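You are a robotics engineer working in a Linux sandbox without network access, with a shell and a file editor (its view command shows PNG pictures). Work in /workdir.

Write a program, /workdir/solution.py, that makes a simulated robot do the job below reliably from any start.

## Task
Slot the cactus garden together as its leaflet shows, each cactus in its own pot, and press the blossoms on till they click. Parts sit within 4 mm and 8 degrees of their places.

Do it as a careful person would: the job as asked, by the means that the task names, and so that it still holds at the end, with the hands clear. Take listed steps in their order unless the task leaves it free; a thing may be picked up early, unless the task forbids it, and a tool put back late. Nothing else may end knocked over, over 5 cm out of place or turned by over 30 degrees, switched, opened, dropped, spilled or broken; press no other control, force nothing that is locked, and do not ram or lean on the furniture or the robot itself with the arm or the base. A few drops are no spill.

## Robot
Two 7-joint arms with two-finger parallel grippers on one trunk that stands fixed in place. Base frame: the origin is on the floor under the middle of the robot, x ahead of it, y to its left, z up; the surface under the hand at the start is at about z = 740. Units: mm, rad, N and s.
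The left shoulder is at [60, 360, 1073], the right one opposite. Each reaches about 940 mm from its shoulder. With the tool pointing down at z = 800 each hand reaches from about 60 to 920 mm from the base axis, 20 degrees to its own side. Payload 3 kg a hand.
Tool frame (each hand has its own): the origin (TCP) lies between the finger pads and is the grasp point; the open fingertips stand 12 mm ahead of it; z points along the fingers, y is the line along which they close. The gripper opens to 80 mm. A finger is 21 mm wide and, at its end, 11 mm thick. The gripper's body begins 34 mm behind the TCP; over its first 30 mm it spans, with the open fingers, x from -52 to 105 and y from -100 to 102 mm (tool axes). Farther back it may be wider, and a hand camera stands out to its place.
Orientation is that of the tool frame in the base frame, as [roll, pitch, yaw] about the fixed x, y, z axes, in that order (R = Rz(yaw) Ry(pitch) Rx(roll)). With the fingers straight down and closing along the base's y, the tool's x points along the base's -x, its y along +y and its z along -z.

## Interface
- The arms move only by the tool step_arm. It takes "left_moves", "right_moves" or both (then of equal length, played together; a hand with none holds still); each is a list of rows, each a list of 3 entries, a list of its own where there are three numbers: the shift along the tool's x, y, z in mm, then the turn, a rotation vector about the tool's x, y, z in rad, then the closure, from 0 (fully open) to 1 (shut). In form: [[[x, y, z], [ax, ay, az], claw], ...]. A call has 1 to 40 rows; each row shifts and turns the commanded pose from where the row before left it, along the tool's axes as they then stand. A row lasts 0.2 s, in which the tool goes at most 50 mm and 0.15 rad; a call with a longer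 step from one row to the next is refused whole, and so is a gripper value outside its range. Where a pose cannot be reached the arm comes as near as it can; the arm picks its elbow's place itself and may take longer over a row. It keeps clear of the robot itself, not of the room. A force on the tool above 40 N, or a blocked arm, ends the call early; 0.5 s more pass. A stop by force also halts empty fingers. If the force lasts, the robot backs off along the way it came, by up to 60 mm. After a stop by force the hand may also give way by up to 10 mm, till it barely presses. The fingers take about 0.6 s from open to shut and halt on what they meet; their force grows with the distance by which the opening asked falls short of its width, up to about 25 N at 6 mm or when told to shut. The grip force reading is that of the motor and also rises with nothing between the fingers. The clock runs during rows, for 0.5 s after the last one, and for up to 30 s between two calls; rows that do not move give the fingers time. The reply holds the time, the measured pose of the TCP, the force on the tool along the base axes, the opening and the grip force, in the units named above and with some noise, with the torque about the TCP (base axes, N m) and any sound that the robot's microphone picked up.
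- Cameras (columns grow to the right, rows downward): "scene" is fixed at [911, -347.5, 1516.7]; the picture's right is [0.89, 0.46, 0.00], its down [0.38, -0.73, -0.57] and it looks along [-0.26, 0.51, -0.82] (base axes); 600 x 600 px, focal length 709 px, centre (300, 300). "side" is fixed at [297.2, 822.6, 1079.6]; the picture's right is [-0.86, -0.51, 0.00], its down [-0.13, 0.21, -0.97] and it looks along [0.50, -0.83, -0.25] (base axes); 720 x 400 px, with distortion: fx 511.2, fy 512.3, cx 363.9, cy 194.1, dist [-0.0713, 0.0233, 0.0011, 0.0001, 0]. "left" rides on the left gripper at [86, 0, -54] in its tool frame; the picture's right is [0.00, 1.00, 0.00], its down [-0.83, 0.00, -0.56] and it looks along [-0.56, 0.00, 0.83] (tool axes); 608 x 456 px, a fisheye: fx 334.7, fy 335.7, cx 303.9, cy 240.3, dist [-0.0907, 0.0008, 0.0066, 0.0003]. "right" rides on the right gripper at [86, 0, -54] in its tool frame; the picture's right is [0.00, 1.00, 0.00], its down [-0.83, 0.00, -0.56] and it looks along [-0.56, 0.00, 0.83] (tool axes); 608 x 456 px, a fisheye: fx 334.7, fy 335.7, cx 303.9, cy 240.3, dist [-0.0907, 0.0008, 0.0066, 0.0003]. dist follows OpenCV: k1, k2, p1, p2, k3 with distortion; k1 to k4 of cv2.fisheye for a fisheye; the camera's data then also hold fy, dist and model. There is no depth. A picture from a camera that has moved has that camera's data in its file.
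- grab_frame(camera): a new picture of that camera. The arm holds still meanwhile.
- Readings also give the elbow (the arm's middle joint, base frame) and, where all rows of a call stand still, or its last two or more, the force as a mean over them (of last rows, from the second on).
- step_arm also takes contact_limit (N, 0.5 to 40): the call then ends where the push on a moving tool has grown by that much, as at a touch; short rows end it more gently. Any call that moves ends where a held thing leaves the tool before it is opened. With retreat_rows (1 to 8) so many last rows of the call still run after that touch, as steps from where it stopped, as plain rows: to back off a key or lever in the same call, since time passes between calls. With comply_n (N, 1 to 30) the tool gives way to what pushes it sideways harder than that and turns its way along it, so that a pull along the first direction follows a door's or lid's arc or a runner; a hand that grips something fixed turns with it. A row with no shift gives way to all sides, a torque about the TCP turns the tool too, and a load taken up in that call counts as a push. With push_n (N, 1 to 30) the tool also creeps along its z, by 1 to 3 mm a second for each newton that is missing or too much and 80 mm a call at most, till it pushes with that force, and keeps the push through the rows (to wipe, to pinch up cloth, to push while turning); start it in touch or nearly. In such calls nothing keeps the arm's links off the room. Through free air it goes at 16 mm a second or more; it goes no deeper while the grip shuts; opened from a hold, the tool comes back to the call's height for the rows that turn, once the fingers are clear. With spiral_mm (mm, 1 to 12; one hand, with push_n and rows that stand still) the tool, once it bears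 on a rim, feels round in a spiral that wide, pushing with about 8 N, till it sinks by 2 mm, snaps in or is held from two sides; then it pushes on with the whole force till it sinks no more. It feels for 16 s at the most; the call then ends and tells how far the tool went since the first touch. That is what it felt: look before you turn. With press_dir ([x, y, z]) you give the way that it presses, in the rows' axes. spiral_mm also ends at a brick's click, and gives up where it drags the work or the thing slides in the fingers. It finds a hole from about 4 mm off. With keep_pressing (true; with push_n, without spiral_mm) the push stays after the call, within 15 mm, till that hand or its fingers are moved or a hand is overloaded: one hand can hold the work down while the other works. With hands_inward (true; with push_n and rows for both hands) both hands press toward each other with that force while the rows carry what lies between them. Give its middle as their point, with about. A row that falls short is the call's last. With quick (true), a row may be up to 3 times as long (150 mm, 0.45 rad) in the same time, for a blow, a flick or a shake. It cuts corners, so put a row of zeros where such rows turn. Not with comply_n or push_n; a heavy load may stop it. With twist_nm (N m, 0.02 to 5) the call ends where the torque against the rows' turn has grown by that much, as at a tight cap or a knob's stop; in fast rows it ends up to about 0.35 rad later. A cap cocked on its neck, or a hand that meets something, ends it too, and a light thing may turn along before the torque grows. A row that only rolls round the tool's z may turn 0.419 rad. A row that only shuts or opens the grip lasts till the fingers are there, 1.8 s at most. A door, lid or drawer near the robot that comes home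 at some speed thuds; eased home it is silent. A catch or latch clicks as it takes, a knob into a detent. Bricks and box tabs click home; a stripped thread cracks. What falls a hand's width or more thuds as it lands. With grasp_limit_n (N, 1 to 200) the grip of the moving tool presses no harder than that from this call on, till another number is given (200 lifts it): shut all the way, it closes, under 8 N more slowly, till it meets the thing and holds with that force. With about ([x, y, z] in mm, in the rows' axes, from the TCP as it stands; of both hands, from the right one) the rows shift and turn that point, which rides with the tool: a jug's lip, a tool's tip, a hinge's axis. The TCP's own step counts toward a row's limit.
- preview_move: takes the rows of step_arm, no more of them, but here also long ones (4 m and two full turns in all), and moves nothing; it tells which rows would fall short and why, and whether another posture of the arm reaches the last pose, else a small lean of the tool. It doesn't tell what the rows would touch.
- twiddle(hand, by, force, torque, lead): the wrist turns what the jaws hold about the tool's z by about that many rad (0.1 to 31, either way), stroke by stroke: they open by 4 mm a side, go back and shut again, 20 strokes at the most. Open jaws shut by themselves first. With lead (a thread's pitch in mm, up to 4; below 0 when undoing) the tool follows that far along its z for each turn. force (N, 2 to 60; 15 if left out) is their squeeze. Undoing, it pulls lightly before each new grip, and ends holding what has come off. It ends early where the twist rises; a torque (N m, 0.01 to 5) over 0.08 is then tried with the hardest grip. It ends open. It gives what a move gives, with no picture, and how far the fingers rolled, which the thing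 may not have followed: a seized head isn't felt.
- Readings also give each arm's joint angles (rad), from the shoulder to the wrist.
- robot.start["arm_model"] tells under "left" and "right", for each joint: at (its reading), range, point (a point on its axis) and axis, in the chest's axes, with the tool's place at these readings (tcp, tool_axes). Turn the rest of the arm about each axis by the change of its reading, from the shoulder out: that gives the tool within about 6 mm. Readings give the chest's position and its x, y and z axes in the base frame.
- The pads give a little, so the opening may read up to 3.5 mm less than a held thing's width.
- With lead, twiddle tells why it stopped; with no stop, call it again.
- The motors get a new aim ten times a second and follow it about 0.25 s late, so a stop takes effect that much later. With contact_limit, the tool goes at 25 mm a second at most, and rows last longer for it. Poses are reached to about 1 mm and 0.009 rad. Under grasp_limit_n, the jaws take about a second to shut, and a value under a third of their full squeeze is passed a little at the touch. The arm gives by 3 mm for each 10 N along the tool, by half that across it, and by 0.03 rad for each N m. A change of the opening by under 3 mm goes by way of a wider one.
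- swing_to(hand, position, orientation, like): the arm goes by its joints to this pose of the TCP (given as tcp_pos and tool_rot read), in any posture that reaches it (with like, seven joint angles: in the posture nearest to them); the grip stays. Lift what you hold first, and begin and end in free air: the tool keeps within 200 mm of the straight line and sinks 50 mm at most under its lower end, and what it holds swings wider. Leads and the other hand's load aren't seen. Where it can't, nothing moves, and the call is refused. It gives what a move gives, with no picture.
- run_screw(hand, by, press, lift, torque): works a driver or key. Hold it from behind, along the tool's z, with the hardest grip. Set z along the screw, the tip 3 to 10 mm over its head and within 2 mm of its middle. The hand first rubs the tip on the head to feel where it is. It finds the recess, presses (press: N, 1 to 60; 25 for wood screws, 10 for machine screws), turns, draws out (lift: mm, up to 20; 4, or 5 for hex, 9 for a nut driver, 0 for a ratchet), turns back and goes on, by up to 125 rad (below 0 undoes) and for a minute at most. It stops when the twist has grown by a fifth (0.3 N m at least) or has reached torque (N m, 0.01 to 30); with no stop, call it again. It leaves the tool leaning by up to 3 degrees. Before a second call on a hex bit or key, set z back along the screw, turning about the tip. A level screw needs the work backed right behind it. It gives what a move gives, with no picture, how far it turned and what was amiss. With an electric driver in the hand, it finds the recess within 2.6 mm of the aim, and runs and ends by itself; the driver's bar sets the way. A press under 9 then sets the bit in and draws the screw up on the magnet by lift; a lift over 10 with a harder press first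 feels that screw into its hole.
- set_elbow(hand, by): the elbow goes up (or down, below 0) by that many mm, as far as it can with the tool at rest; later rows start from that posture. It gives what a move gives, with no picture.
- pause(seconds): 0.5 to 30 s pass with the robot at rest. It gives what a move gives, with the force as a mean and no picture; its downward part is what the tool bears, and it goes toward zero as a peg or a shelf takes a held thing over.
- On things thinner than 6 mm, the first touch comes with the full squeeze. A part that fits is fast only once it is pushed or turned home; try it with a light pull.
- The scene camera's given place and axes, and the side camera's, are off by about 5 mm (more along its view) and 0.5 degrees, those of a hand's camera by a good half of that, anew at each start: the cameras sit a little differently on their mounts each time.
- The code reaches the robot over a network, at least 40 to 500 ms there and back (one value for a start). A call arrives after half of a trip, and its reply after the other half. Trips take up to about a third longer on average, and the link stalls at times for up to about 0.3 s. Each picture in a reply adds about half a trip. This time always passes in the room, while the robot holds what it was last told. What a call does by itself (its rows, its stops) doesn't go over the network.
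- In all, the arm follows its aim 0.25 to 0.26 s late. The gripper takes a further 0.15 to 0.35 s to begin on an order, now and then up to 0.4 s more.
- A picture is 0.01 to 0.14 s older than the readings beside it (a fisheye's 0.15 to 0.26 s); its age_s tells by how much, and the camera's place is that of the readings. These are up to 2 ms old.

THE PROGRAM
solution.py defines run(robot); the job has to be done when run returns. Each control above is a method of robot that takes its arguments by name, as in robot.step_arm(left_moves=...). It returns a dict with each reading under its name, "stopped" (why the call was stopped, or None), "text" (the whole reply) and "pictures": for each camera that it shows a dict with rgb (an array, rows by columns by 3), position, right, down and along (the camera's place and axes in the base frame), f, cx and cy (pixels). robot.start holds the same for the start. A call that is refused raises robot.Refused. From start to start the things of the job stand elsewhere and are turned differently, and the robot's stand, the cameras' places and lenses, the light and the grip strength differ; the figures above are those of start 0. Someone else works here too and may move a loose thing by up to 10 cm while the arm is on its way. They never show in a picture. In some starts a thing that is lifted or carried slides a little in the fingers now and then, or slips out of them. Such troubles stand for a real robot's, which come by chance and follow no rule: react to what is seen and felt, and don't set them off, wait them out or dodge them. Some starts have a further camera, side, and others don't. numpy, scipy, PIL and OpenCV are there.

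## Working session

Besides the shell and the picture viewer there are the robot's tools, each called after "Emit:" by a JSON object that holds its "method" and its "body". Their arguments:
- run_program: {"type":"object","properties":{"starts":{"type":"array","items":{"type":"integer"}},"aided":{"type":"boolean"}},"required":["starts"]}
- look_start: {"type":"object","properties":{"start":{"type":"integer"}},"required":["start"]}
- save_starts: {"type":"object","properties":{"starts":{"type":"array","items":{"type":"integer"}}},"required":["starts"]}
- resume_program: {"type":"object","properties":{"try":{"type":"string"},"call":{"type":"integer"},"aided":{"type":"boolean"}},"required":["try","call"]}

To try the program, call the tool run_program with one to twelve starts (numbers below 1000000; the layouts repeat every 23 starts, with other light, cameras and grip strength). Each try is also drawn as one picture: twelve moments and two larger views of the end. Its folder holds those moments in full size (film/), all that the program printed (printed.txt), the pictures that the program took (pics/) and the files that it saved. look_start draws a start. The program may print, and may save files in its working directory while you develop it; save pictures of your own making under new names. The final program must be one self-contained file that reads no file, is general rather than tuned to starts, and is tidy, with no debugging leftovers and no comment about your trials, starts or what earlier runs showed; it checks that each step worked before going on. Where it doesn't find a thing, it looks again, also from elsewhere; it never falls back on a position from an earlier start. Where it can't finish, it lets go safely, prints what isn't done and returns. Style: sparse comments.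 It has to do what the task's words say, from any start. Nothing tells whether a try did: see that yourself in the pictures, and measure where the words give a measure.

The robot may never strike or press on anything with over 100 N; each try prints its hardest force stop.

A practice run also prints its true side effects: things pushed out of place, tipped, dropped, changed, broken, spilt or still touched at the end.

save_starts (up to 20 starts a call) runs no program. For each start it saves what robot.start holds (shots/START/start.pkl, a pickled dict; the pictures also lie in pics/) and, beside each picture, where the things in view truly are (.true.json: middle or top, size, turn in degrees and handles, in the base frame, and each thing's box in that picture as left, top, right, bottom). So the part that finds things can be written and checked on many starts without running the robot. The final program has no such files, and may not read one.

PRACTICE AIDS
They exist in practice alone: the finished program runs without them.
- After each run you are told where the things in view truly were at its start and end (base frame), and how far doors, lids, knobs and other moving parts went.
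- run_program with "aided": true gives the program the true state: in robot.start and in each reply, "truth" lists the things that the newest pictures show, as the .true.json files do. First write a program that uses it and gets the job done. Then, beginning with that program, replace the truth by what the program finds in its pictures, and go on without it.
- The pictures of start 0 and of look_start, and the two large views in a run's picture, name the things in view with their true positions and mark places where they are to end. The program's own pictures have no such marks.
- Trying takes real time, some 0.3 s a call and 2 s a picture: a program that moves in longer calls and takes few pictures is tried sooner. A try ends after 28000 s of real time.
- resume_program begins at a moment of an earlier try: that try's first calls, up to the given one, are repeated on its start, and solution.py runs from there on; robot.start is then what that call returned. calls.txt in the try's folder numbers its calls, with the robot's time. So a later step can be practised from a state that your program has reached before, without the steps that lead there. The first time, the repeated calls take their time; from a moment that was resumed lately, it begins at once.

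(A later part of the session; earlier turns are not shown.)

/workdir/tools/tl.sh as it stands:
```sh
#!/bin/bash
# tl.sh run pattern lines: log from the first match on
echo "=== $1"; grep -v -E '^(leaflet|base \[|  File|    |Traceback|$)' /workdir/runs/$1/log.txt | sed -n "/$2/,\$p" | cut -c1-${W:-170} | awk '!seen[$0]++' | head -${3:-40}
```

```bash
cd /workdir && cat src/g_jobs.py
```

```text
# ---------------------------------------------------------------- the leaflet's steps

ACROSS = np.outer([0, 0.6, -0.6, 1.2, -1.2, 0.3, -0.3, 0.9, -0.9, 1.7, -1.7], X)
AROUND = 1.3 * np.array([(0, 0, 0), (1, 0, 0), (-1, 0, 0), (0, 1, 0), (0, -1, 0),
                         (1, 1, 0), (-1, -1, 0), (1, -1, 0), (-1, 1, 0)])
TILTS = (0, 8, -8, 15, -15, 22, -22, 30, -30)
SLOT_DEPTH, POCKET_DEPTH, POT_DEPTH, PEG = 10.0, 6.0, 26.0, 8.0
SEATED = ((np.eye(4), 0),)


class Job:
    """One part to be put in one place.

    seat: its pose on the host when done, but for the turns that leave it alike; depth: how far it slides in;
    grasps: hand poses on the part, each with the width between the pads and a cost;
    endings: poses on the seat at which it may be let go, each with a cost;
    stops: jobs that set the part down on the way, for a better grasp; after: jobs that will be in its way."""

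    def __init__(self, part, host, seat, depth, grasps, turns=(0, 180), endings=SEATED):
        self.part, self.host, self.seat, self.depth = part, host, seat, depth
        self.grasps, self.turns, self.endings = grasps, turns, endings
        self.stops, self.after, self.slides, self.lead, self.clicks = [], [], 3, None, False
        self.tolerance = (3.2, 6.5)
        self.offsets = ACROSS if part.shape.mask is not None else AROUND


def grasps_on(part, height, width, yaws, tilts, cost=0.0):
    grasps = [(shift(z=height) @ turn("z", yaw) @ turn("y", tilt) @ DOWN, width, cost + abs(tilt) / 10)
              for yaw in yaws for tilt in tilts]
    return [g for g in grasps if distance_to_boxes(act(inv(g[0]), part.shape.hull), BODY) > 3]


def pot_grasps(yaws):
    """A pot may be gripped askew, near one end or just by its rim, if there's no room for better."""
    rim, grasps = border(octagon(*POT), 1), []
    for yaw, aside in lattice(yaws, (0, 9, -9)):
        skew, frame = abs((yaw + 45) % 90 - 45), turn("z", yaw) @ shift(aside)
        span = act(inv(frame), rim)
        span = span[np.abs(span[:, 0]) < 11, 1]
        frame = frame @ shift(y=(span.max() + span.min()) / 2)
        for tilt, low in lattice(TILTS + (38, -38, 45, -45), (8, 4, -1)) if skew < 23 or not aside else ():
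            cost = abs(tilt) / 10 + abs(aside) / 3 + min(skew, 20) / 6 + 0.65 * (8 - low)
            grasps.append((frame @ shift(z=POT[2] - low) @ turn("y", tilt) @ DOWN, np.ptp(span), cost))
    return grasps


def pot_touches():
    """Poses of the shut hand that press on the middle of a pot with an edge of the fingertips."""
    touches = []
    for yaw, tilt, roll in lattice(range(0, 360, 15), (0, 15, -15, 30, -30), (15, -15, 25, -25)):
        T = turn("z", yaw) @ turn("y", tilt) @ turn("x", roll) @ DOWN
        tips = act(T, lattice((-9, 9), (-9, 9), [12]))
        lowest = tips[tips[:, 2] < tips[:, 2].min() + 0.5].mean(0)
        touches.append((shift(*POT[2] * Z - lowest) @ T, 0, abs(tilt) / 15 + abs(roll) / 20))
    return touches


def pinches(part):
    """Ways of pinching a part from above, however it lies."""
    shape, grasps = part.shape, []
    frames = [turn("x", 90), turn("x", -90)] + [turn("z", a) for a in range(0, 360, shape.guise or 90)]
    for frame, angle in itertools.product(frames, range(0, 360, 10)):
        frame = frame @ turn("y", angle)
        slant = leaning(part.pose @ frame @ DOWN)
        hull = act(inv(frame), shape.hull)
        for x in spaced(hull[:, 0].min() + 5, hull[:, 0].max() - 5, 6) if slant < 45 else ():
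            band = hull[np.abs(hull[:, 0] - x) < 10.5]
            for depth in (3.5, 8, 13, 20):
                tips = band[:, 2].min() + depth
                gripped = band[band[:, 2] < tips]
                sides = gripped[:, 1].min(), gripped[:, 1].max()
                small, large = sorted((gripped[np.abs(gripped[:, 1] - side) < 1.2][:, ::2] for side in sides), key=len)
                touch, width = np.ptp(large, axis=0), sides[1] - sides[0]
                opposed = (np.abs(small.mean(0) - large.mean(0)) < touch / 2 + 2).all()
                if opposed and touch.max() > 5 and 0.8 * shape.size.min() < width < 73:
                    lever = abs(x - hull[:, 0].mean()) + abs(np.mean(sides) - hull[:, 1].mean())
                    cost = slant / 8 + 50 / touch.max() + 20 / depth + lever / 20 + abs(large[:, 0].mean() - x) / 2
                    grasps.append((frame @ shift(x, np.mean(sides), tips - 12), width, cost))
    return grasps


def brushes(part, pose, grasp, opening):
    """Whether the open hand would touch the part, standing at that pose, as it rises from the grasp."""
    return any(distance_to_boxes(act(inv(raised(pose @ grasp, h)) @ pose, part.shape.hull), hand_boxes(opening)) < -1
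               for h in (0, 6, 12, 24, 40))


def fence_job(things):
    part, seat = things["fence"], shift(SLOT_OFFSET, 0, BOARD[2] - SLOT_DEPTH)
    job = Job(part, things["base"], seat, SLOT_DEPTH, grasps_on(part, 43, PLY, (90, -90), TILTS))
    job.lead = shift(y=-98) @ turn("x", 2) @ shift(y=98)
    return job


def pot_job(things, colour):
    seat, foot = shift(0, POCKETS[colour], BOARD[2] - POCKET_DEPTH), POT_FOOT[1] / 2
    endings = SEATED + tuple((shift(y=side * foot) @ turn("x", -side * roll) @ shift(y=-side * foot), 2 + roll / 3)
                             for roll in (5, 9, 13) for side in (1, -1))
    job = Job(things[colour + " pot"], things["base"], seat, POCKET_DEPTH, pot_grasps((0, 180)), endings=endings)
    side, grasps = np.sign(POCKETS[colour]), pot_grasps(np.arange(0, 360, 7.5))
    places = [(side * y, (96 - y) / 10) for y in (68, 82, 96)] if side else [(y, 0) for y in (0, 14, -14, 28, -28)]
    spots = [(shift(-36, y, BOARD[2]) @ turn("z", angle), cost)
             for y, cost in places for angle in (0, 15, -15, 30, -30, 50, -50, 90)]
    job.stops = [Job(job.part, job.host, spot, 0, grasps, endings=[(np.eye(4), cost)])
                 for spot, cost in spots + [(shift(94), 0)]]
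    return job


def broad_job(things, cactus):
    part = things["broad " + cactus]
    grasps = [g for below, cost in ((24, 0), (16, 1.5), (9, 4))
              for g in grasps_on(part, part.shape.height - below, PLY, (90, -90), TILTS, cost)]
    return Job(part, things[CACTI[cactus] + " pot"], shift(z=POT[2] - POT_DEPTH), POT_DEPTH, grasps)


def pegged_job(things, cactus):
    part, broad = things["pegged " + cactus], things["broad " + cactus]
    grasps = [g for below, cost in ((15, 0), (9, 4))
              for g in grasps_on(part, part.shape.height - below, PLY, (90, -90), TILTS, cost)]
    endings = [(shift(z=early), early / 10) for early in (12, 15, 18, 21, 24)]
    return Job(part, broad, turn("z", 90), broad.shape.height, grasps, endings=endings)


def blossom_job(things, name, cactus):
    part, host = things[name], things["pegged " + cactus]
    grasps = grasps_on(part, 16, 22, range(30, 360, 60), TILTS) + grasps_on(part, 16, 25, range(0, 360, 60), TILTS, 2)
    job = Job(part, host, shift(z=host.shape.height - PEG) @ turn("z", 90), PEG, grasps, range(0, 360, 60))
    job.clicks = True
    return job


def sign_job(things):
    """With the cacti in place there's room only for a slanting hand that holds the sign by its ends."""
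    grasps = [(shift(z=height) @ turn("y", side * tilt) @ turn("z", yaw) @ DOWN, 66, 1.5 * (height - 27))
              for height, tilt, side, yaw in lattice((27, 28.5, 30), range(40, 66, 2), (1, -1), (0, 180))]
    seat, endings = shift(-SLOT_OFFSET, 0, BOARD[2] - SLOT_DEPTH), [(shift(z=early), early) for early in (0, 2, 4)]
    return Job(things["sign"], things["base"], seat, SLOT_DEPTH, grasps, endings=endings)


def leaflet_steps(things):
    fence, (left, middle, right) = fence_job(things), [pot_job(things, colour) for colour in POCKETS]
    left.after, right.after, middle.after = [fence], [fence], [fence, left, right]
    return [[fence], [left, right, middle],
            [broad_job(things, cactus) for cactus in CACTI], [pegged_job(things, cactus) for cactus in CACTI],
            [blossom_job(things, "blossom %d" % i, cactus) for i, cactus in enumerate(CACTI)], [sign_job(things)]]


class Plan(collections.namedtuple("Plan", "cost job arm grasp width seat ending", defaults=(None, None))):
    @property
    def target(self):
        """The hand's pose as it lets go."""
        return self.job.host.pose @ self.seat @ self.ending @ self.grasp

    @property
    def entry(self):
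        """How far the part slides in before it's let go."""
        return self.job.depth - self.ending[2, 3] * (self.ending[2, 2] == 1)


STOPPING, SLIDING, RELAYING = 8.0, 4.0, 40.0


def release_opening(plan):
    return min(80, plan.width + 8 + 1.3 * leaning(plan.ending))


def rated(plans, rate, limit=np.inf, keep=1):
    """Adds rate(plan) to the plans' costs and returns the few cheapest."""
    best = []
    for plan in sorted(plans, key=lambda p: p.cost):
        if plan.cost >= limit:
            break
        plan = plan._replace(cost=plan.cost + rate(plan))
        if plan.cost < limit:
            best = sorted(best + [plan], key=lambda p: p.cost)[:keep]
            limit = best[-1].cost if len(best) == keep else limit
    return best


def tightness(room):
    return 60 / room ** 2 + 8 / room


def cheapest(plans, most=np.inf):
    return min([plan.cost for plan in plans] + [most])


class Planner:
    """Chooses hand, grasp and way of letting go for one part.

    early: the jobs that come before this one have yet to be done."""

    def __init__(self, cell, job, early=False):
        self.cell, self.job, self.part, self.early, self.rooms = cell, job, job.part, early, {}
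        arm = self.part.carrier
        self.held = [Plan(0, job, arm, inv(self.part.pose) @ arm.pose, arm.width + 1)] if arm in cell.arms else []
        self.now = cell.space(job.part)
        with supposing(job.after * early):
            self.later = cell.space(job.part) if early else self.now
            self.ready = not job.stops or self.vacant(job, 2) and not (early and (self.held or self.part.strayed))

    def finals(self):
        """The best ways of putting the part in its place, however it's come by."""
        return rated(self.endings(self.job, self.holds(self.job)), self.placing(self.later), keep=80)

    def booked(self):
        """Hand poses and openings that are needed for the pots that go in before this one."""
        plans = [plan for job in self.job.after if job.stops for plan in Planner(self.cell, job, self.early).direct()]
        return [use for plan in plans for use in ((plan.job.part.pose @ plan.grasp, plan.width + SPARE),
                                                  (plan.target, release_opening(plan)))]

    def rating(self, space, arm, T, opening, rise):
        key = (space, T.round(2).tobytes(), opening)
        if key not in self.rooms:
            room = 12
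            for h in (0, 15, 40):
                room = space.hand_room(raised(T, h), opening, room) if room > 0.5 else room
            self.rooms[key] = room
        room = self.rooms[key]
        slack = room > 0.5 and arm.slack(T) and min(arm.slack(T), arm.slack(raised(T, rise)))
        if not slack or self.cell.wall_room(arm.spheres(T)) < 15:
            return np.inf
        failures = sum(np.exp(-np.square(np.divide(gap(T, S), 12)).sum()) for S in arm.shunned)
        return tightness(room) + 100 / (min(slack, 25) + 3) - 4.6 + 8 * failures

    def picking(self, space, start):
        def rate(plan):
            if leaning(start) > 5 and brushes(self.part, start, plan.grasp, plan.width + SPARE):
                return np.inf
            return self.rating(space, plan.arm, start @ plan.grasp, plan.width + SPARE, 60)
        return rate

    def placing(self, space):
        def rate(plan):
            if self.held and brushes(self.part, plan.target @ inv(plan.grasp), plan.grasp, release_opening(plan)):
                return np.inf
            return self.rating(space, plan.arm, plan.target, release_opening(plan), plan.job.depth + 25)
        return rate

    def taking(self, first):
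        """Rates holds by the room that they leave to the other hand at its first hold."""
        giver = Space([Thing("hand", hand_shape(round(first.width + SPARE)), first.grasp)], -np.inf)

        def rate(plan):
            room = 15 * (plan.arm is not first.arm)
            for back in (0, 10, 25, 50):
                room = giver.hand_room(plan.grasp @ shift(z=-back), plan.width + SPARE, room) if room > 3 else 0
            return 60 / room - 4 if room > 3 else np.inf
        return rate

    def holds(self, job):
        return [Plan(cost, job, arm, grasp, width) for arm in self.cell.arms for grasp, width, cost in job.grasps]

    def endings(self, job, holds, extra=0):
        ways = [(job.seat @ turn("z", angle), ending, cost) for angle in job.turns for ending, cost in job.endings]
        return [hold._replace(cost=hold.cost + cost + extra, job=job, seat=seat, ending=ending)
                for hold in holds for seat, ending, cost in ways]

    def vacant(self, job, room):
        """Whether a pot at the job's seat would keep that far from the other pots."""
        others = [t for t in self.cell.scene if t is not self.part and t.name.endswith("pot")]
        return Space(others, -np.inf).room(job.host.pose @ job.seat, self.part.shape.boxes) > room

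    def direct(self):
        """The best plan that takes the part straight to its place, in a list that may be empty."""
        job = self.job
        if not self.ready:
            return []
        picking = self.picking(self.later, self.part.pose)
        holds = self.held or rated(self.holds(job), picking, keep=40)
        best = rated(self.endings(job, holds), self.placing(self.later))
        return job.stops and not self.held and rated(self.finals, picking, cheapest(best)) or best

    def stops(self, holds, limit, keep=1):
        """Plans for setting the pot down where it can be grasped anew."""
        job, options = self.job, []
        for stop in job.stops if holds else ():
            there = job.host.pose @ stop.seat
            onward = self.vacant(stop, 8) and rated(self.finals, self.picking(self.later, there), limit - STOPPING)
            if onward:
                pot = Space([Thing("pot", self.part.shape, there)], -np.inf)
                crowding = sum(tightness(max(pot.hand_room(*use), 1.5)) for use in self.booked)
                options += self.endings(stop, holds, onward[0].cost + STOPPING + crowding)
        return rated(options, self.placing(self.now), limit, keep)

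    def free_places(self):
        """Poses to which the pot can be slid in a straight line, within the stretch of table that's in use."""
        start, boxes, back = self.part.pose, self.part.shape.boxes, inv(self.cell.wall)
        floor = Space([t for t in self.cell.scene if t is not self.part], -np.inf)
        used, room = act(back, np.vstack([floor.points, start[:3, 3]]))[:, :2], floor.room(start, boxes)
        for angle in range(0, 360, 15):
            for far in range(5, 125, 5):
                there = shift(*turn("z", angle + heading(self.cell.wall))[:3, 0] * far) @ start
                place = (back @ there)[:2, 3]
                if (floor.room(there, boxes) < min(3, room + far / 20)
                        or (place < used.min(0)).any() or (place > np.minimum(used.max(0), (-100, np.inf))).any()):
                    break
                if far in (20, 35, 55, 80, 120):
                    yield there

    def slides(self, limit):
        """The best plan for sliding the pot to where it's easier to grasp."""
        job, start, finals, options = self.job, self.part.pose, self.finals, []
        touches = rated(self.holds(Job(self.part, job.host, start, 0, pot_touches())), self.picking(self.now, start),
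                        limit - SLIDING - finals[0].cost, 50)
        staged = touches and self.stops([h for h in self.holds(job.stops[0]) if h.cost < 6], limit - SLIDING, 600)
        staged = list({(p.arm, id(p.grasp)): p for p in staged[::-1]}.values())
        for there in self.free_places() if touches else ():
            onward = rated(finals, self.picking(self.later, there), limit - SLIDING)
            onward = rated(staged, self.picking(self.now, there), cheapest(onward, limit - SLIDING)) or onward
            slide = Job(self.part, job.host, inv(job.host.pose) @ there, 0, (), (0,))
            options += self.endings(slide, touches, onward[0].cost + SLIDING + gap(start, there)[0] / 100) if onward else []
        return rated(options, lambda plan: max(
            self.rating(self.now, plan.arm, T, 0, 50) for T in straight(start @ plan.grasp, plan.target, 25)), limit)

    def plan(self):
        """The direct plan or, where that's better, one that brings a pot to an easier place first; or None."""
        job, best = self.job, self.direct()
        if job.stops and self.finals:
            holds = self.held or rated(self.holds(job.stops[0]), self.picking(self.now, self.part.pose),
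                                       cheapest(best) - STOPPING - cheapest(self.finals), 30)
            best = self.stops(holds, cheapest(best)) or best
            if job.slides and not self.held and leaning(self.part.pose) < 3 and self.part.pose[2, 3] < self.cell.table + 3:
                best = self.slides(cheapest(best, 90)) or best
        return best[0] if best else None

    def relay(self, limit):
        """Plans for one hand to hold the part anyhow and for the other to take it over; None if they cost more."""
        job, start, limit, best = self.job, self.part.pose, limit - RELAYING, None
        if limit < 0:
            return None
        seconds = rated(self.endings(job, self.holds(job)), self.placing(self.later), limit, 200) * self.ready
        if job.stops:
            seconds += self.stops([h for h in self.holds(job.stops[0]) if h.cost < 4], limit, 200)
        seconds = list({(p.arm, id(p.grasp)): p for p in sorted(seconds, key=lambda p: -p.cost)}.values())
        lying = Job(self.part, job.host, inv(job.host.pose) @ start, 0, () if self.held else pinches(self.part), (0,))
        firsts = self.held or rated(self.endings(lying, self.holds(lying)), self.picking(self.now, start), limit, 500)
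        for first in firsts:
            for second in rated(seconds, self.taking(first), limit - first.cost):
                best, limit = (first, second), first.cost + second.cost
        return best


@contextlib.contextmanager
def supposing(jobs):
    """Within this, the things stand as if the jobs were done."""
    homes = [(job.part, job.part.link, job.part.carrier) for job in jobs]
    for job in jobs:
        job.part.link, job.part.carrier = Link(job.seat, PLAY), job.host
    yield
    for part, link, carrier in homes:
        part.link, part.carrier = link, carrier


def easiest_order(cell, jobs):
    """The order of one step's jobs in which the parts are least in each other's way."""
    @functools.cache
    def cost(job, done):
        with supposing(done):
            planner = Planner(cell, job)
            return cheapest(planner.direct(), 22 + cheapest(planner.finals, 50))

    return min(itertools.permutations(jobs),
               key=lambda order: sum(cost(job, frozenset(order[:i])) ** 2 for i, job in enumerate(order)))
```

```bash
cd /workdir && sed -n 1,290p src/h_work.py
```

```text
# ---------------------------------------------------------------- keeping the things in view

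SLID = np.r_[4, 0.5, 4, np.radians([1.5, 8, 1.5])]
NUDGED = np.r_[6, 6, 0.5, np.radians([0.3, 0.3, 4])]
ASKEW = np.r_[3, 3, 4, np.radians([5, 6, 4])]
FALLEN = spread(4, 7)
BORNE_OUT, PLAINLY_SEEN = 0.2, 0.27


def sightline(part, hand):
    """The direction along which a view adds most to what the holding hand's camera sees."""
    if part.shape.mask is not None:
        return part.pose[:3, 0]
    return hand[:3, 1] if leaning(part.pose) < 45 else Z


class Watcher(Survey):
    def viewpoints(self, arm, targets, poses, axis):
        """Hand poses whose camera sees each thing's points, clear of the other hand's poses; the best first."""
        other, space, boxes = self.other(arm), self.space(), arm.boxes
        spheres = np.vstack([other.spheres()] + [other.spheres(T) for T in poses if other.slack(T)])
        centre, rated = np.mean([points.mean(0) for points in targets.values()], 0), []
        for azimuth, elevation, distance in lattice(range(0, 360, 20), (20, 30, 42, 58), (170, 215, 270, 340)):
            T = self.view(arm, centre, azimuth, elevation, distance)
            if arm.slack(T) < 10:
                continue
            own = arm.spheres(T)
            if apart(own, spheres) > 25 and self.wall_room(own) > 30 and space.hand_room(T, arm.width) > 20:
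                camera, hands = T @ arm.mount.pose, [(other.pose, other.boxes), (T, boxes)]
                shares = np.array([1 - hidden(camera[:3, 3], points, hands, self.scene, thing).mean()
                                   for thing, points in targets.items()])
                sight = np.prod(shares * np.minimum(shares, 0.4)) ** (1 / len(shares))
                sight *= 0.3 ** sum(np.linalg.norm(camera[:3, 3] - place) < 80 for place in self.blind)
                rated.append((sight * (0.2 + abs(camera[:3, 2] @ axis)) / distance, T))
        return [T for _, T in sorted(rated, key=lambda r: -r[0])]

    def watch(self, arm, things, place, axis, poses=()):
        """Brings the arm's camera to where it sees the things near that place, if it can along the axis."""
        targets = {}
        for thing in things:
            points = act(thing.pose, thing.shape.edges[:, :3])
            distance = np.linalg.norm(points - place, axis=1)
            near = points[distance < max(45, np.sort(distance)[20])]
            targets[thing] = near[::len(near) // 40 + 1]
        return any(self.travel(arm, T, insist=False) for T in self.viewpoints(arm, targets, list(poses), axis)[:32:2])

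    def track(self, pictures, *things):
        """Updates the things, and what they stand on, from pictures taken near them."""
        for thing in things:
            if thing.carrier in self.arms:
                sagged = [shift(*-sag * thing.carrier.pose[2, :3]) for sag in (7, 14, 21)]
                line_up(pictures, [thing], self.scene, thing.carrier.slip, SLID, sagged)
                continue
            family = ancestors(thing)
            line_up(pictures, family, self.scene, family[-1].link, ASKEW if family[-1].strayed else NUDGED)
            for member in family[-2::-1]:
                line_up(pictures, [member], self.scene, member.link, ASKEW if member is thing else member.link.sigma)
        everything = list(dict.fromkeys(t for thing in things for t in ancestors(thing)))
        self.fit(pictures, everything)
        for thing in everything:
            if not thing.carrier:
                thing.link.set(thing.link.pose)
        keep(self, pictures)

    def confirm(self, pictures, *things, least=BORNE_OUT):
        """Tracks the things; raises Trouble if one of them isn't to be seen where it was thought to be."""
        family = [t for thing in things for t in ancestors(thing)]
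        links = [t.link for t in family] + [arm.slip for arm in self.arms]
        before = [(link.pose, link.mean) for link in links]
        self.track(pictures, *things)
        log("  agree", np.array([agreement(pictures, [thing], self.scene, 0.3) for thing in things]))
        missing = [thing for thing in things if agreement(pictures, [thing], self.scene, 0.3) < least]
        for thing in missing:
            thing.missing = True
        if missing:
            self.blind += [picture.pose[:3, 3] for picture in pictures]
            for link, (pose, mean) in zip(links, before):
                link.pose, link.mean = pose, mean
            raise Trouble("the %s is not to be seen in its place" % missing[0].name)

    def whereabouts(self, pictures, thing, centre):
        """The best fits of a thing that may have been moved or have fallen: (quality, pose), the best first."""
        shape, around = thing.shape, scattered(shift(*centre[:2], self.table), (170, 170))
        known = [thing.pose] + [T for T in (thing.origin, thing.aim) if T is not None and thing.strayed]
        results = self.try_places(pictures, thing, known, ASKEW if shape.falls else STANDING)
        if results[0][0] < 0.45:
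            guesses = [tumbled(shape, around @ fall) for fall in shape.falls] or [around]
            for quality, pose in self.seek(pictures, thing, guesses, FALLEN if shape.falls else STANDING, bool(shape.falls)):
                alike = [pose @ turn("z", a) for a in range(0, 360, 2 * shape.guise or 180)]
                results.append((quality * (0.95 if thing.strayed else 0.8), min(alike, key=lambda T: gap(thing.pose, T)[1])))
        return sorted(results, key=lambda r: -r[0])

    def relocate(self, pictures, thing, asides=()):
        """Finds the thing anew, in the pictures or else in further ones along the table. Returns whether it could."""
        def moved(pose):
            return thing.strayed or np.greater(gap(thing.pose, pose), (6, 12)).any()

        for aside in (None, *asides):
            centre = np.r_[thing.pose[:2, 3], self.table + 20] + (aside or 0) * self.things["base"].pose[:3, 1]
            pictures = pictures if aside is None else self.overview(centre, 380)
            results = self.whereabouts(pictures, thing, centre)
            quality, pose = results[0]
            log("  look for", thing.name, aside, np.array([r[0] for r in results[:6]]), pose[:3, 3], round(leaning(pose)))
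            if thing.shape.falls and quality > 0.17 and (moved(pose) or quality < PLAINLY_SEEN):
                pictures = pictures + self.overview(act(pose, thing.shape.hull).mean(0), 220)
                results = self.try_places(pictures, thing, [pose for _, pose in results[:5]], FALLEN * 0.6)
                quality, pose = results[0]
                log("  closer", np.array([r[0] for r in results[:6]]), pose[:3, 3], round(leaning(pose)))
            if quality > PLAINLY_SEEN and moved(pose):
                thing.strayed = bool(thing.shape.falls)
                thing.put(pose, spread(1.5, 2) if thing.strayed else AT_REST)
            elif quality > PLAINLY_SEEN:
                thing.put(pose, carrier=thing.carrier)
            keep(self, pictures)
            if quality > PLAINLY_SEEN:
                compare(self, self.robot.truth, [thing.name])
                return True
        return False

    def look_for(self, thing):
        """Searches for the thing, before it for what it stood on, and after it for what it may have struck."""
        def doubtful(other, least):
            return other.carrier not in self.arms and agreement(pictures, [other], self.scene, 0.5) < least

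        pictures = self.overview(np.r_[thing.pose[:2, 3], self.table + 30])
        for carrier in ancestors(thing)[:0:-1]:
            if doubtful(carrier, BORNE_OUT):
                self.relocate(pictures, carrier, [0])
        if not self.relocate(pictures, thing, (0, 200, -200)) and thing.strayed:
            raise Lost("the %s is not to be found" % thing.name)
        thing.missing = False
        for other in sorted(self.scene, key=lambda t: len(t.chain)) if thing.strayed else ():
            if len(other.shape.edges) and gap(other.pose, thing.pose)[0] < 200 and doubtful(other, 0.15):
                self.relocate(pictures, other)

    def look_in_hand(self, arm):
        """Finds how a part has come to lie in the fingers."""
        part, observer = arm.held, self.other(arm)
        self.travel(arm, raised(arm.pose, max(0, self.table + 200 - arm.pose[2, 3])))
        pictures = [self.picture(arm)]
        for axis in (arm.pose[:3, 1], arm.pose[:3, 0]):
            pictures += [self.picture(observer)] if self.watch(observer, [part], arm.pose[:3, 3], axis) else []
        pads = arm.pose @ turn("x", 90)
        guesses = scattered(pads, (35, 35)) @ inv(pads) @ part.pose
        results = self.try_places(pictures, part, [part.pose], FALLEN) + self.seek(pictures, part, [guesses], FALLEN, True)
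        quality, pose = max(results, key=lambda r: r[0])
        log("  in hand", np.array([r[0] for r in results]), between(part.pose, pose) * DEG)
        keep(self, pictures)
        part.missing = False
        if quality > BORNE_OUT:
            arm.hold(part, pose)
        else:
            self.set_down(arm)

    def set_down(self, arm):
        """Puts the held part back where it came from, or else where there's most room, and lets go."""
        part, space, base = arm.held, self.space(), self.things["base"].pose
        floor, grip, spots = Space([t for t in self.scene if t is not part], -np.inf), inv(arm.pose) @ part.pose, []
        lowest = act(DOWN @ grip, part.shape.hull)[:, 2].min()
        for x, y, angle in lattice(range(-90, 121, 30), range(-300, 301, 30), (0, 45, 90, 135)):
            T = raised(base @ shift(x, y) @ turn("z", angle) @ DOWN, max(-lowest, 14))
            spots.append((floor.room(T @ grip, part.shape.boxes), T))
        for T in [part.origin @ inv(grip)] + [T for _, T in sorted(spots, key=lambda s: -s[0])[:40]]:
            if space.hand_room(T, arm.width + SPARE) > 1 and arm.slack(T) and self.travel(arm, raised(T, 50)):
                for offset in act(part.pose, ACROSS) - part.pose[:3, 3]:
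                    arm.move(shift(*offset + 20 * Z) @ T, 10, contact_limit=8)
                    arm.move(shift(*offset) @ T, 2.5, contact_limit=4)
                    if (arm.reading - T)[2, 3] < 3:
                        break
                arm.held, part.missing, part.strayed = None, True, True
                part.put(part.pose)
                arm.grip(min(arm.width + SPARE, 80))
                arm.move(raised(arm.pose, 60), 10, contact_limit=15)
                raise Trouble("the %s had to be set down" % part.name)
        raise Lost("there's no room to set down the " + part.name)


# ---------------------------------------------------------------- handling the parts


class Builder(Watcher):
    def approach(self, plan, opening):
        """Brings the hand over the part, looking at it on the way. Returns the hand's pose on the part."""
        arm, part = plan.arm, plan.job.part
        T, before = part.pose @ plan.grasp, part.pose
        self.park(self.other(arm), [T, raised(T, 100), plan.target])
        arm.grip(80)
        pictures = [self.picture(arm)] if self.watch(arm, [part], T[:3, 3], sightline(part, T)) else []
        if pictures:
            self.confirm(pictures, part)
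        arm.grip(opening)
        if not self.travel(arm, raised(part.pose @ plan.grasp, 55)):
            arm.shunned.append(part.pose @ plan.grasp)
            raise Trouble("no way to the " + part.name)
        latest = self.picture(arm)
        self.confirm([latest], part)
        self.track(pictures + [latest], part)
        log(" pick", between(before, part.pose) * DEG, [agreement([p], [part], self.scene).round(2).item() for p in pictures + [latest]])
        return part.pose @ plan.grasp

    def slide(self, plan):
        """Draws a pot along the table with the fingertips pressed on its soil."""
        arm, part = plan.arm, plan.job.part
        T = self.approach(plan, 0)
        arm.move(raised(T, 8), 15, contact_limit=6) and arm.move(raised(T, -6), 1.5, contact_limit=3)
        log(" touch", (arm.reading - T)[:3, 3])
        if gap(T, arm.reading)[0] > 4:
            arm.shunned.append(T)
            raise Trouble("the fingers missed the top of the " + part.name)
        start = arm.pose
        end = shift(*(plan.target - T)[:2, 3]) @ start
        arm.run([start] * 2 + straight(start, end, 4), push_n=4, press_dir=(-start[2, :3]).tolist())
        arm.arrive(arm.reading)
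        part.put(shift(*(arm.pose - start)[:2, 3]) @ part.pose)
        arm.move(raised(arm.pose, 55), 10)
        before = part.pose
        self.confirm([self.picture(arm)], part)
        log(" slid", between(before, part.pose) * DEG, sound(arm))

    def pick(self, plan):
        arm, part = plan.arm, plan.job.part
        T = self.approach(plan, min(plan.width + SPARE, 80))
        flat = np.ptp(act(part.pose, part.shape.hull)[:, 2]) < 12
        T = raised(T, -3 * flat)  # the fingertips feel for what a flat part lies on
        if not (arm.move(raised(T, 30), 15) and arm.move(T, 5, contact_limit=6)):
            short = (arm.reading - T)[2, 3]
            log(" short by", (arm.reading - T)[:3, 3], sound(arm))
            if short > 2.5 + 3 * flat:
                arm.shunned.append(T)
                raise Trouble("the fingers met something at the " + part.name)
            T = raised(T, short + (0.6 if flat else 2))
        arm.run([T] * 2)
        if not arm.close_on(part, plan.width):
            arm.shunned.append(T)
            raise Trouble("missed the " + part.name)
        part.origin, part.aim, part.clicked = part.pose, None, False
        arm.hold(part, part.pose)
        up = part.pose[:3, 2] if leaning(part.pose) < 20 else Z
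        if not arm.move(shift(*up * 25) @ arm.pose, 5, contact_limit=10):
            raise Trouble("the %s did not come free" % part.name)
        arm.move(raised(arm.pose, 25), 20)
        self.check_turn(arm)

    def check_turn(self, arm):
        """A pot or blossom may have turned as the fingers closed on it."""
        part = arm.held
        if part.shape.guise:
            places, before = [part.pose @ turn("z", f * part.shape.guise) for f in np.linspace(-0.53, 0.53, 9)], part.pose
            sigma = np.r_[np.array([0.16, 0.16, 0.06]) * part.shape.height, np.radians([2, 2, 6])]
            results = self.try_places([self.picture(arm)], part, places, sigma)
            arm.hold(part, max(results, key=lambda r: r[0] * (1 - min(gap(before, r[1])[1], 10) / 60))[1])
            log(" in hand", arm.width, between(before, part.pose) * DEG, np.array([r[0] for r in results[:5]]))

    def meetings(self, giver, taker, grasp):
        """Poses of the giving hand, over the table, at which the other can come at the part; the best first."""
        space, base, rated = self.space(), self.things["base"].pose, []
        across = inv(giver.pose) @ giver.held.pose @ grasp
        for i, rotation in enumerate(Rotation.random(1500, random_state=0).as_matrix()):
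            T = shift(base[0, 3] - 70, base[1, 3] * (i % 2), self.table + (220, 260, 300)[i % 3])
            T[:3, :3] = rotation
            poses, upward = [(giver, T), (taker, T @ across)], max(T[2, 2], (T @ across)[2, 2])
            poses += [(arm, U @ shift(z=-100)) for arm, U in poses]
            if upward < 0.3 and all(arm.slack(U) > 12 for arm, U in poses):
                a, b = giver.spheres(T), taker.spheres(T @ across)
                margin = min([apart(a[11:18], b), apart(a, b[11:18]), self.wall_room(a), self.wall_room(b)]
                             + [space.hand_room(U, 80, 50) for _, U in poses]
                             + [space.room(T @ inv(giver.pose) @ giver.held.pose, giver.held.shape.boxes, 50)])
                if margin > 35:
                    rated.append((30 * upward + T[2, 3] / 10 - min([arm.slack(U) for arm, U in poses] + [25]), T))
        return [T for _, T in sorted(rated, key=lambda r: r[0])]

    def hand_over(self, plan):
        """The planned hand takes the part from the other in the air."""
        taker, giver, part = plan.arm, self.other(plan.arm), plan.job.part
        self.park(taker)
        if not any(self.travel(giver, T) for T in self.meetings(giver, taker, plan.grasp)[:10]):
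            raise Trouble("the hands find no place to meet")
        taker.grip(80)
        T, pictures = part.pose @ plan.grasp, [self.picture(giver)]
        for axis in (T[:3, 1], T[:3, 0]):
            pictures += [self.picture(taker)] if self.watch(taker, [part], T[:3, 3], axis) else []
        self.confirm(pictures, part)
        log(" meeting", between(np.eye(4), giver.slip.pose) * DEG)
        planner = Planner(self, plan.job)
        if planner.taking(planner.held[0])(plan) == np.inf:
            raise Trouble("the %s has shifted in the hand" % part.name)
        taker.grip(min(plan.width + SPARE, 80))
        if not self.travel(taker, part.pose @ plan.grasp @ shift(z=-100)):
            taker.shunned.append(plan.target)
            raise Trouble("no way to the other hand")
```

```bash
cd /workdir && sed -n 290,530p src/h_work.py
```

```text
            raise Trouble("no way to the other hand")
        try:
            taker.move(part.pose @ plan.grasp @ shift(z=-45), 15, contact_limit=6)
            taker.run([taker.pose] * 2)
            giver.run([giver.pose])
            self.confirm(pictures[1:] + [self.picture(giver), self.picture(taker)], part)
            T = part.pose @ plan.grasp
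            if not (taker.move(T @ shift(z=-30), 10, contact_limit=6) and taker.move(T, 5, contact_limit=4)
                    and taker.run([T] * 2) and taker.close_on(part, plan.width)):
                log(" short by", between(T, taker.reading) * DEG, sound(taker))
                taker.shunned.append(plan.target)
                raise Trouble("the %s hand did not get hold of the %s" % (taker.side, part.name))
        except Trouble:
            taker.grip(min(plan.width + SPARE, 80))
            taker.move(taker.pose @ shift(z=-90), 15, contact_limit=15)
            raise
        pose, giver.held = part.pose, None
        taker.hold(part, pose)
        giver.grip(min(giver.width + SPARE, 80))
        giver.move(giver.pose @ shift(z=-100), 10, contact_limit=15)
        taker.run([taker.pose])
        self.park(giver, [plan.target])
        self.check_turn(taker)

    def aim(self, plan, height, lead=None):
        """The hand's pose that holds the part so high over its seat."""
        job, attitude = plan.job, plan.ending if lead is None else lead
        return job.host.pose @ plan.seat @ shift(z=height) @ attitude @ inv(job.part.pose) @ plan.arm.pose

    def place(self, plan):
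        job, arm, observer = plan.job, plan.arm, self.other(plan.arm)
        job.part.aim = job.host.pose @ plan.seat
        if not self.travel(arm, self.aim(plan, plan.entry + 25)):
            self.park(observer, [plan.target])
            if not self.travel(arm, self.aim(plan, plan.entry + 25)):
                arm.shunned.append(plan.target)
                raise Trouble("no way to the place of the " + job.part.name)
        for _ in range(2):
            self.hover(plan)
            mark(self, "hover " + job.part.name, plan)
            if not arm.reaches(straight(arm.pose, self.aim(plan, 0), 15)):
                log(" observer away")
                self.park(observer, [plan.target])
            if self.insert(plan):
                return self.release(plan)
            arm.move(self.aim(plan, plan.entry + 12, job.lead), 10)
            arm.hold(job.part, job.part.pose)
        arm.shunned.append(plan.target)
        raise Trouble("the %s won't go in" % job.part.name)

    def hover(self, plan):
        """Lines the part up just over its place, by both cameras."""
        job, arm, observer = plan.job, plan.arm, self.other(plan.arm)
        place = act(job.host.pose @ plan.seat, job.depth * Z)
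        poses = [raised(arm.pose, h) for h in (60, -plan.entry / 2, -plan.entry - 20)]
        watching = self.watch(observer, [job.part, job.host], place, sightline(job.part, arm.pose), poses)
        for look in range(5):
            pictures = [self.picture(a) for a in [arm] + [observer] * watching]
            self.confirm(pictures, job.part, job.host)
            log(" slip", between(np.eye(4), arm.slip.pose) * DEG, "off", between(job.host.pose @ plan.seat, job.part.pose) * DEG, watching)
            start, target = arm.pose, self.aim(plan, plan.entry + (3 if look else 5), job.lead)
            if not (arm.move(target, 10, contact_limit=8) and arm.run([target] * 2)):
                arm.shunned.append(plan.target)
                raise Trouble("the %s hand can't line up the %s" % (arm.side, job.part.name))
            if look and np.less(gap(start, target), (4.5, 2.5)).all():
                return

    def insert(self, plan):
        """Lowers the part; where it meets an edge on the way, it tries a little to each side."""
        job, arm = plan.job, plan.arm
        axes, start = (job.host.pose @ plan.seat)[:3, :3], arm.pose
        ends = [self.aim(plan, 1, job.lead)] * (job.lead is not None) + [self.aim(plan, -3)]
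        for offset in job.offsets if job.depth else job.offsets[:1]:
            sunk = max(0, (start - arm.pose)[:3, 3] @ axes[:, 2] - 2.5)
            above = shift(*axes @ (offset - sunk * Z)) @ start
            way = [shift(*axes[:, 2] * 2.5) @ arm.pose, above, above] if offset.any() else [start]
            for T in ends:
                way += straight(way[-1], shift(*axes @ offset) @ T, 1.2 if job.depth < 30 else 2.5, 0.004)
            arm.run(way, contact_limit=4)
            left = (arm.reading - ends[-1])[:3, 3] @ axes[:, 2] - 3
            log(" insert", offset[:2], left, bool(arm.reply["stopped"]), sound(arm))
            if job.clicks and not job.part.clicked and left < PEG - 2:
                arm.move(shift(*axes @ (offset - 4 * Z)) @ ends[-1], 1.2, contact_limit=14)
                log(" press", (arm.reading - ends[-1])[:3, 3] @ axes[:, 2] - 3, sound(arm))
            if job.part.clicked if job.clicks else left < 2.5:
                return True
            if offset.any() and (start - arm.reading)[:3, 3] @ axes[:, 2] < 0.8:
                break
        return False

    def release(self, plan):
        job, arm, part = plan.job, plan.arm, plan.job.part
        arm.held, part.strayed = None, False
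        part.put(job.host.pose @ plan.seat, PLAY if job.depth else AT_REST, job.host)
        arm.grip(release_opening(plan))
        arm.move(raised(arm.pose, 50), 10)
        self.confirm([self.picture(a) for a in self.arms], part, least=PLAINLY_SEEN)
        log(" placed", between(job.host.pose @ plan.seat, part.pose) * DEG)
        if job.depth and not self.seated(job):
            part.missing = True
            raise Trouble("the %s doesn't seem to sit right" % part.name)

    def recover(self):
        """After a mishap the hands rise clear of the things, and what's missing is looked for."""
        for arm in self.arms:
            arm.run([arm.pose] * 3)
            if self.space().hand_room(arm.pose, arm.width) < 15:
                arm.move(raised(arm.pose, 50), 10, contact_limit=15)
            if not arm.held and self.space().hand_room(arm.pose, 80) > 5:
                arm.grip(80)
        for thing in self.scene:
            if thing.missing and thing.carrier in self.arms:
                self.look_in_hand(thing.carrier)
            elif thing.missing:
                self.look_for(thing)

    def seated(self, job):
        part, middle = job.part, shift(z=job.part.shape.height / 2)
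        if part.carrier in self.arms or part.missing:
            return False
        pose = inv(job.host.pose) @ part.pose @ middle
        gaps = np.array([gap(job.seat @ turn("z", angle) @ middle, pose) for angle in job.turns])
        return part.clicked and gaps[0, 0] < 6 if job.clicks else (gaps < job.tolerance).all(1).any()

    def advance(self, job, early):
        """Takes the part one stage on; if it's early, only towards a better grasp. Returns whether there was one."""
        part, planner = job.part, Planner(self, job, early)
        barred = any(t.carrier is part for t in self.scene) or any(t.strayed for t in ancestors(job.host))
        plan = not barred and planner.plan() or None
        log(part.name, describe(plan, self), "HELD" * len(planner.held))
        relay = not barred and (planner.held or part.strayed) and planner.relay(plan.cost if plan else np.inf)
        if relay: log("  relay", describe(relay[0], self) if not planner.held else "", "|", describe(relay[1], self))
        if planner.held:
            if relay:
                self.hand_over(relay[1])
            elif plan:
                self.place(plan)
            else:
                self.set_down(part.carrier)
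        elif relay:
            self.pick(relay[0])
        elif not plan or early and plan.job is job:
            return False
        elif plan.width:
            self.pick(plan)
        else:
            job.slides -= 1
            self.slide(plan)
        return True

    def install(self, job, early=False):
        """Works on the job till it's done or there's no way on."""
        troubles, mended = 0, 0
        for _ in range(30):
            try:
                if mended < troubles:
                    self.recover()
                    mended = troubles
                if self.seated(job):
                    job.part.strayed = False
                    return job.part.put(job.part.pose, PLAY, job.host)
                if not self.advance(job, early):
                    return
            except Trouble as trouble:
                troubles += 1
                if isinstance(trouble, Lost) or troubles > 10:
                    raise
                print("Trying again:", trouble); log("TROUBLE", trouble)
                mark(self, "trouble")
        raise Lost("too many tries with the " + job.part.name)

    def make_way(self, job, halves):
        """Stands the cactus half that keeps the hand from a pot in the fence's empty block."""
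        half = min(halves, key=lambda other: gap(other.part.pose, job.part.pose)[0])
        options = []
        for y in (70, -70):
            aside = Job(half.part, self.things["fence block"], shift(0, y, 6), SLOT_DEPTH, half.grasps)
            aside.tolerance, plans = (8, 10), Planner(self, aside).direct()
            with supposing([aside]):
                plan = plans and Planner(self, job).plan()
            options += [(plans[0].cost + plan.cost, y, aside)] if plan else []
        if options:
            self.install(min(options)[2])
            self.install(job)

    def build(self, steps):
        """Always works on the first step that isn't done."""
        for job in 2 * steps[1]:
            self.install(job, early=True)
        for _ in range(len(steps) + 6):
            jobs = next(filter(None, ([job for job in jobs if not self.seated(job)] for jobs in steps)), None)
            if not jobs and self.inspect([job for jobs in steps for job in jobs]):
                return
            for job in easiest_order(self, jobs or []):
                self.install(job)
                if job.stops and not self.seated(job):
                    self.make_way(job, steps[2] + steps[3])
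                compare(self, self.robot.truth, [job.part.name, 'base'])
                mark(self, job.part.name + ' done')

    def inspect(self, jobs):
        """Looks the garden over from several sides. Returns whether all the jobs are done."""
        pictures = self.overview(act(self.things["base"].pose, 60 * Z), 270)
        self.track(pictures, self.things["base"])
        for job in jobs:
            line_up(pictures, [job.part], self.scene, job.part.link, ASKEW)
            share = agreement(pictures, [job.part], self.scene, 0.3)
            log(" inspect", job.part.name, share, between(job.host.pose @ job.seat, job.part.pose) * DEG)
            if share < BORNE_OUT:
                self.relocate(pictures, job.part)
        keep(self, pictures)
        return all(map(self.seated, jobs))

    def withdraw(self):
        """Lets go of what's still held and takes the hands clear."""
        for arm in self.arms:
            with contextlib.suppress(Trouble, self.robot.Refused):
                if arm.held:
                    self.set_down(arm)
            with contextlib.suppress(Trouble, self.robot.Refused):
                if self.things and self.space().hand_room(arm.pose, arm.width) < 15:
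                    arm.move(raised(arm.pose, 50), 10, contact_limit=15)
                if self.things:
                    self.park(arm)


def run(robot):
    builder, steps = Builder(robot), []
    try:
        builder.survey()
        steps = leaflet_steps(builder.things)
        builder.build(steps)
    except (Trouble, robot.Refused) as trouble:
        print("Can't go on:", trouble)
    builder.withdraw()
    left = [job.part.name for jobs in steps for job in jobs if not builder.seated(job)] if steps else ["everything"]
    print("Not done: " + ", ".join(left) if left else "The cactus garden is complete.")
```

```bash
cd /workdir && tools/tl.sh 029_start2 '^sign' 40
```

```text
=== 029_start2
sign r w66 t52 y-179 e0/0 r5,4 s32,16 c12 
  agree [0.37]
 pick [ 1.    1.09 -0.59 -0.22  0.23 -0.47] [0.38, 0.35]
 width 64.8 66 [-0.9  0.9 -0.3]
sign r w65 t52 y-179 e0/0 r30,4 s36,16 c5 HELD
TROUBLE no way to the place of the sign
#649 trouble t=1138 cpu=234
sign r w65 t52 y-179 e0/2 r30,6 s36,16 c13 HELD
#652 trouble t=1156 cpu=245
sign r w65 t52 y-179 e0/0 r30,4 s36,16 c21 HELD
#655 trouble t=1170 cpu=256
sign r w65 t52 y-179 e0/4 r30,8 s36,16 c28 HELD
#658 trouble t=1184 cpu=266
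sign r w65 t52 y-179 e0/0 r30,4 s36,16 c36 HELD
#661 trouble t=1198 cpu=277
sign r w65 t52 y-179 e0/4 r30,8 s36,16 c44 HELD
#664 trouble t=1211 cpu=287
sign r w65 t52 y-179 e0/0 r30,4 s36,16 c51 HELD
#667 trouble t=1225 cpu=300
sign r w65 t52 y-179 e0/4 r30,8 s36,16 c59 HELD
#670 trouble t=1241 cpu=311
sign r w65 t52 y-179 e0/0 r30,4 s36,16 c66 HELD
#673 trouble t=1256 cpu=323
sign r w65 t52 y-179 e0/4 r30,8 s36,16 c74 HELD
#676 trouble t=1270 cpu=337
sign r w65 t52 y-179 e0/0 r30,4 s36,16 c81 HELD
```

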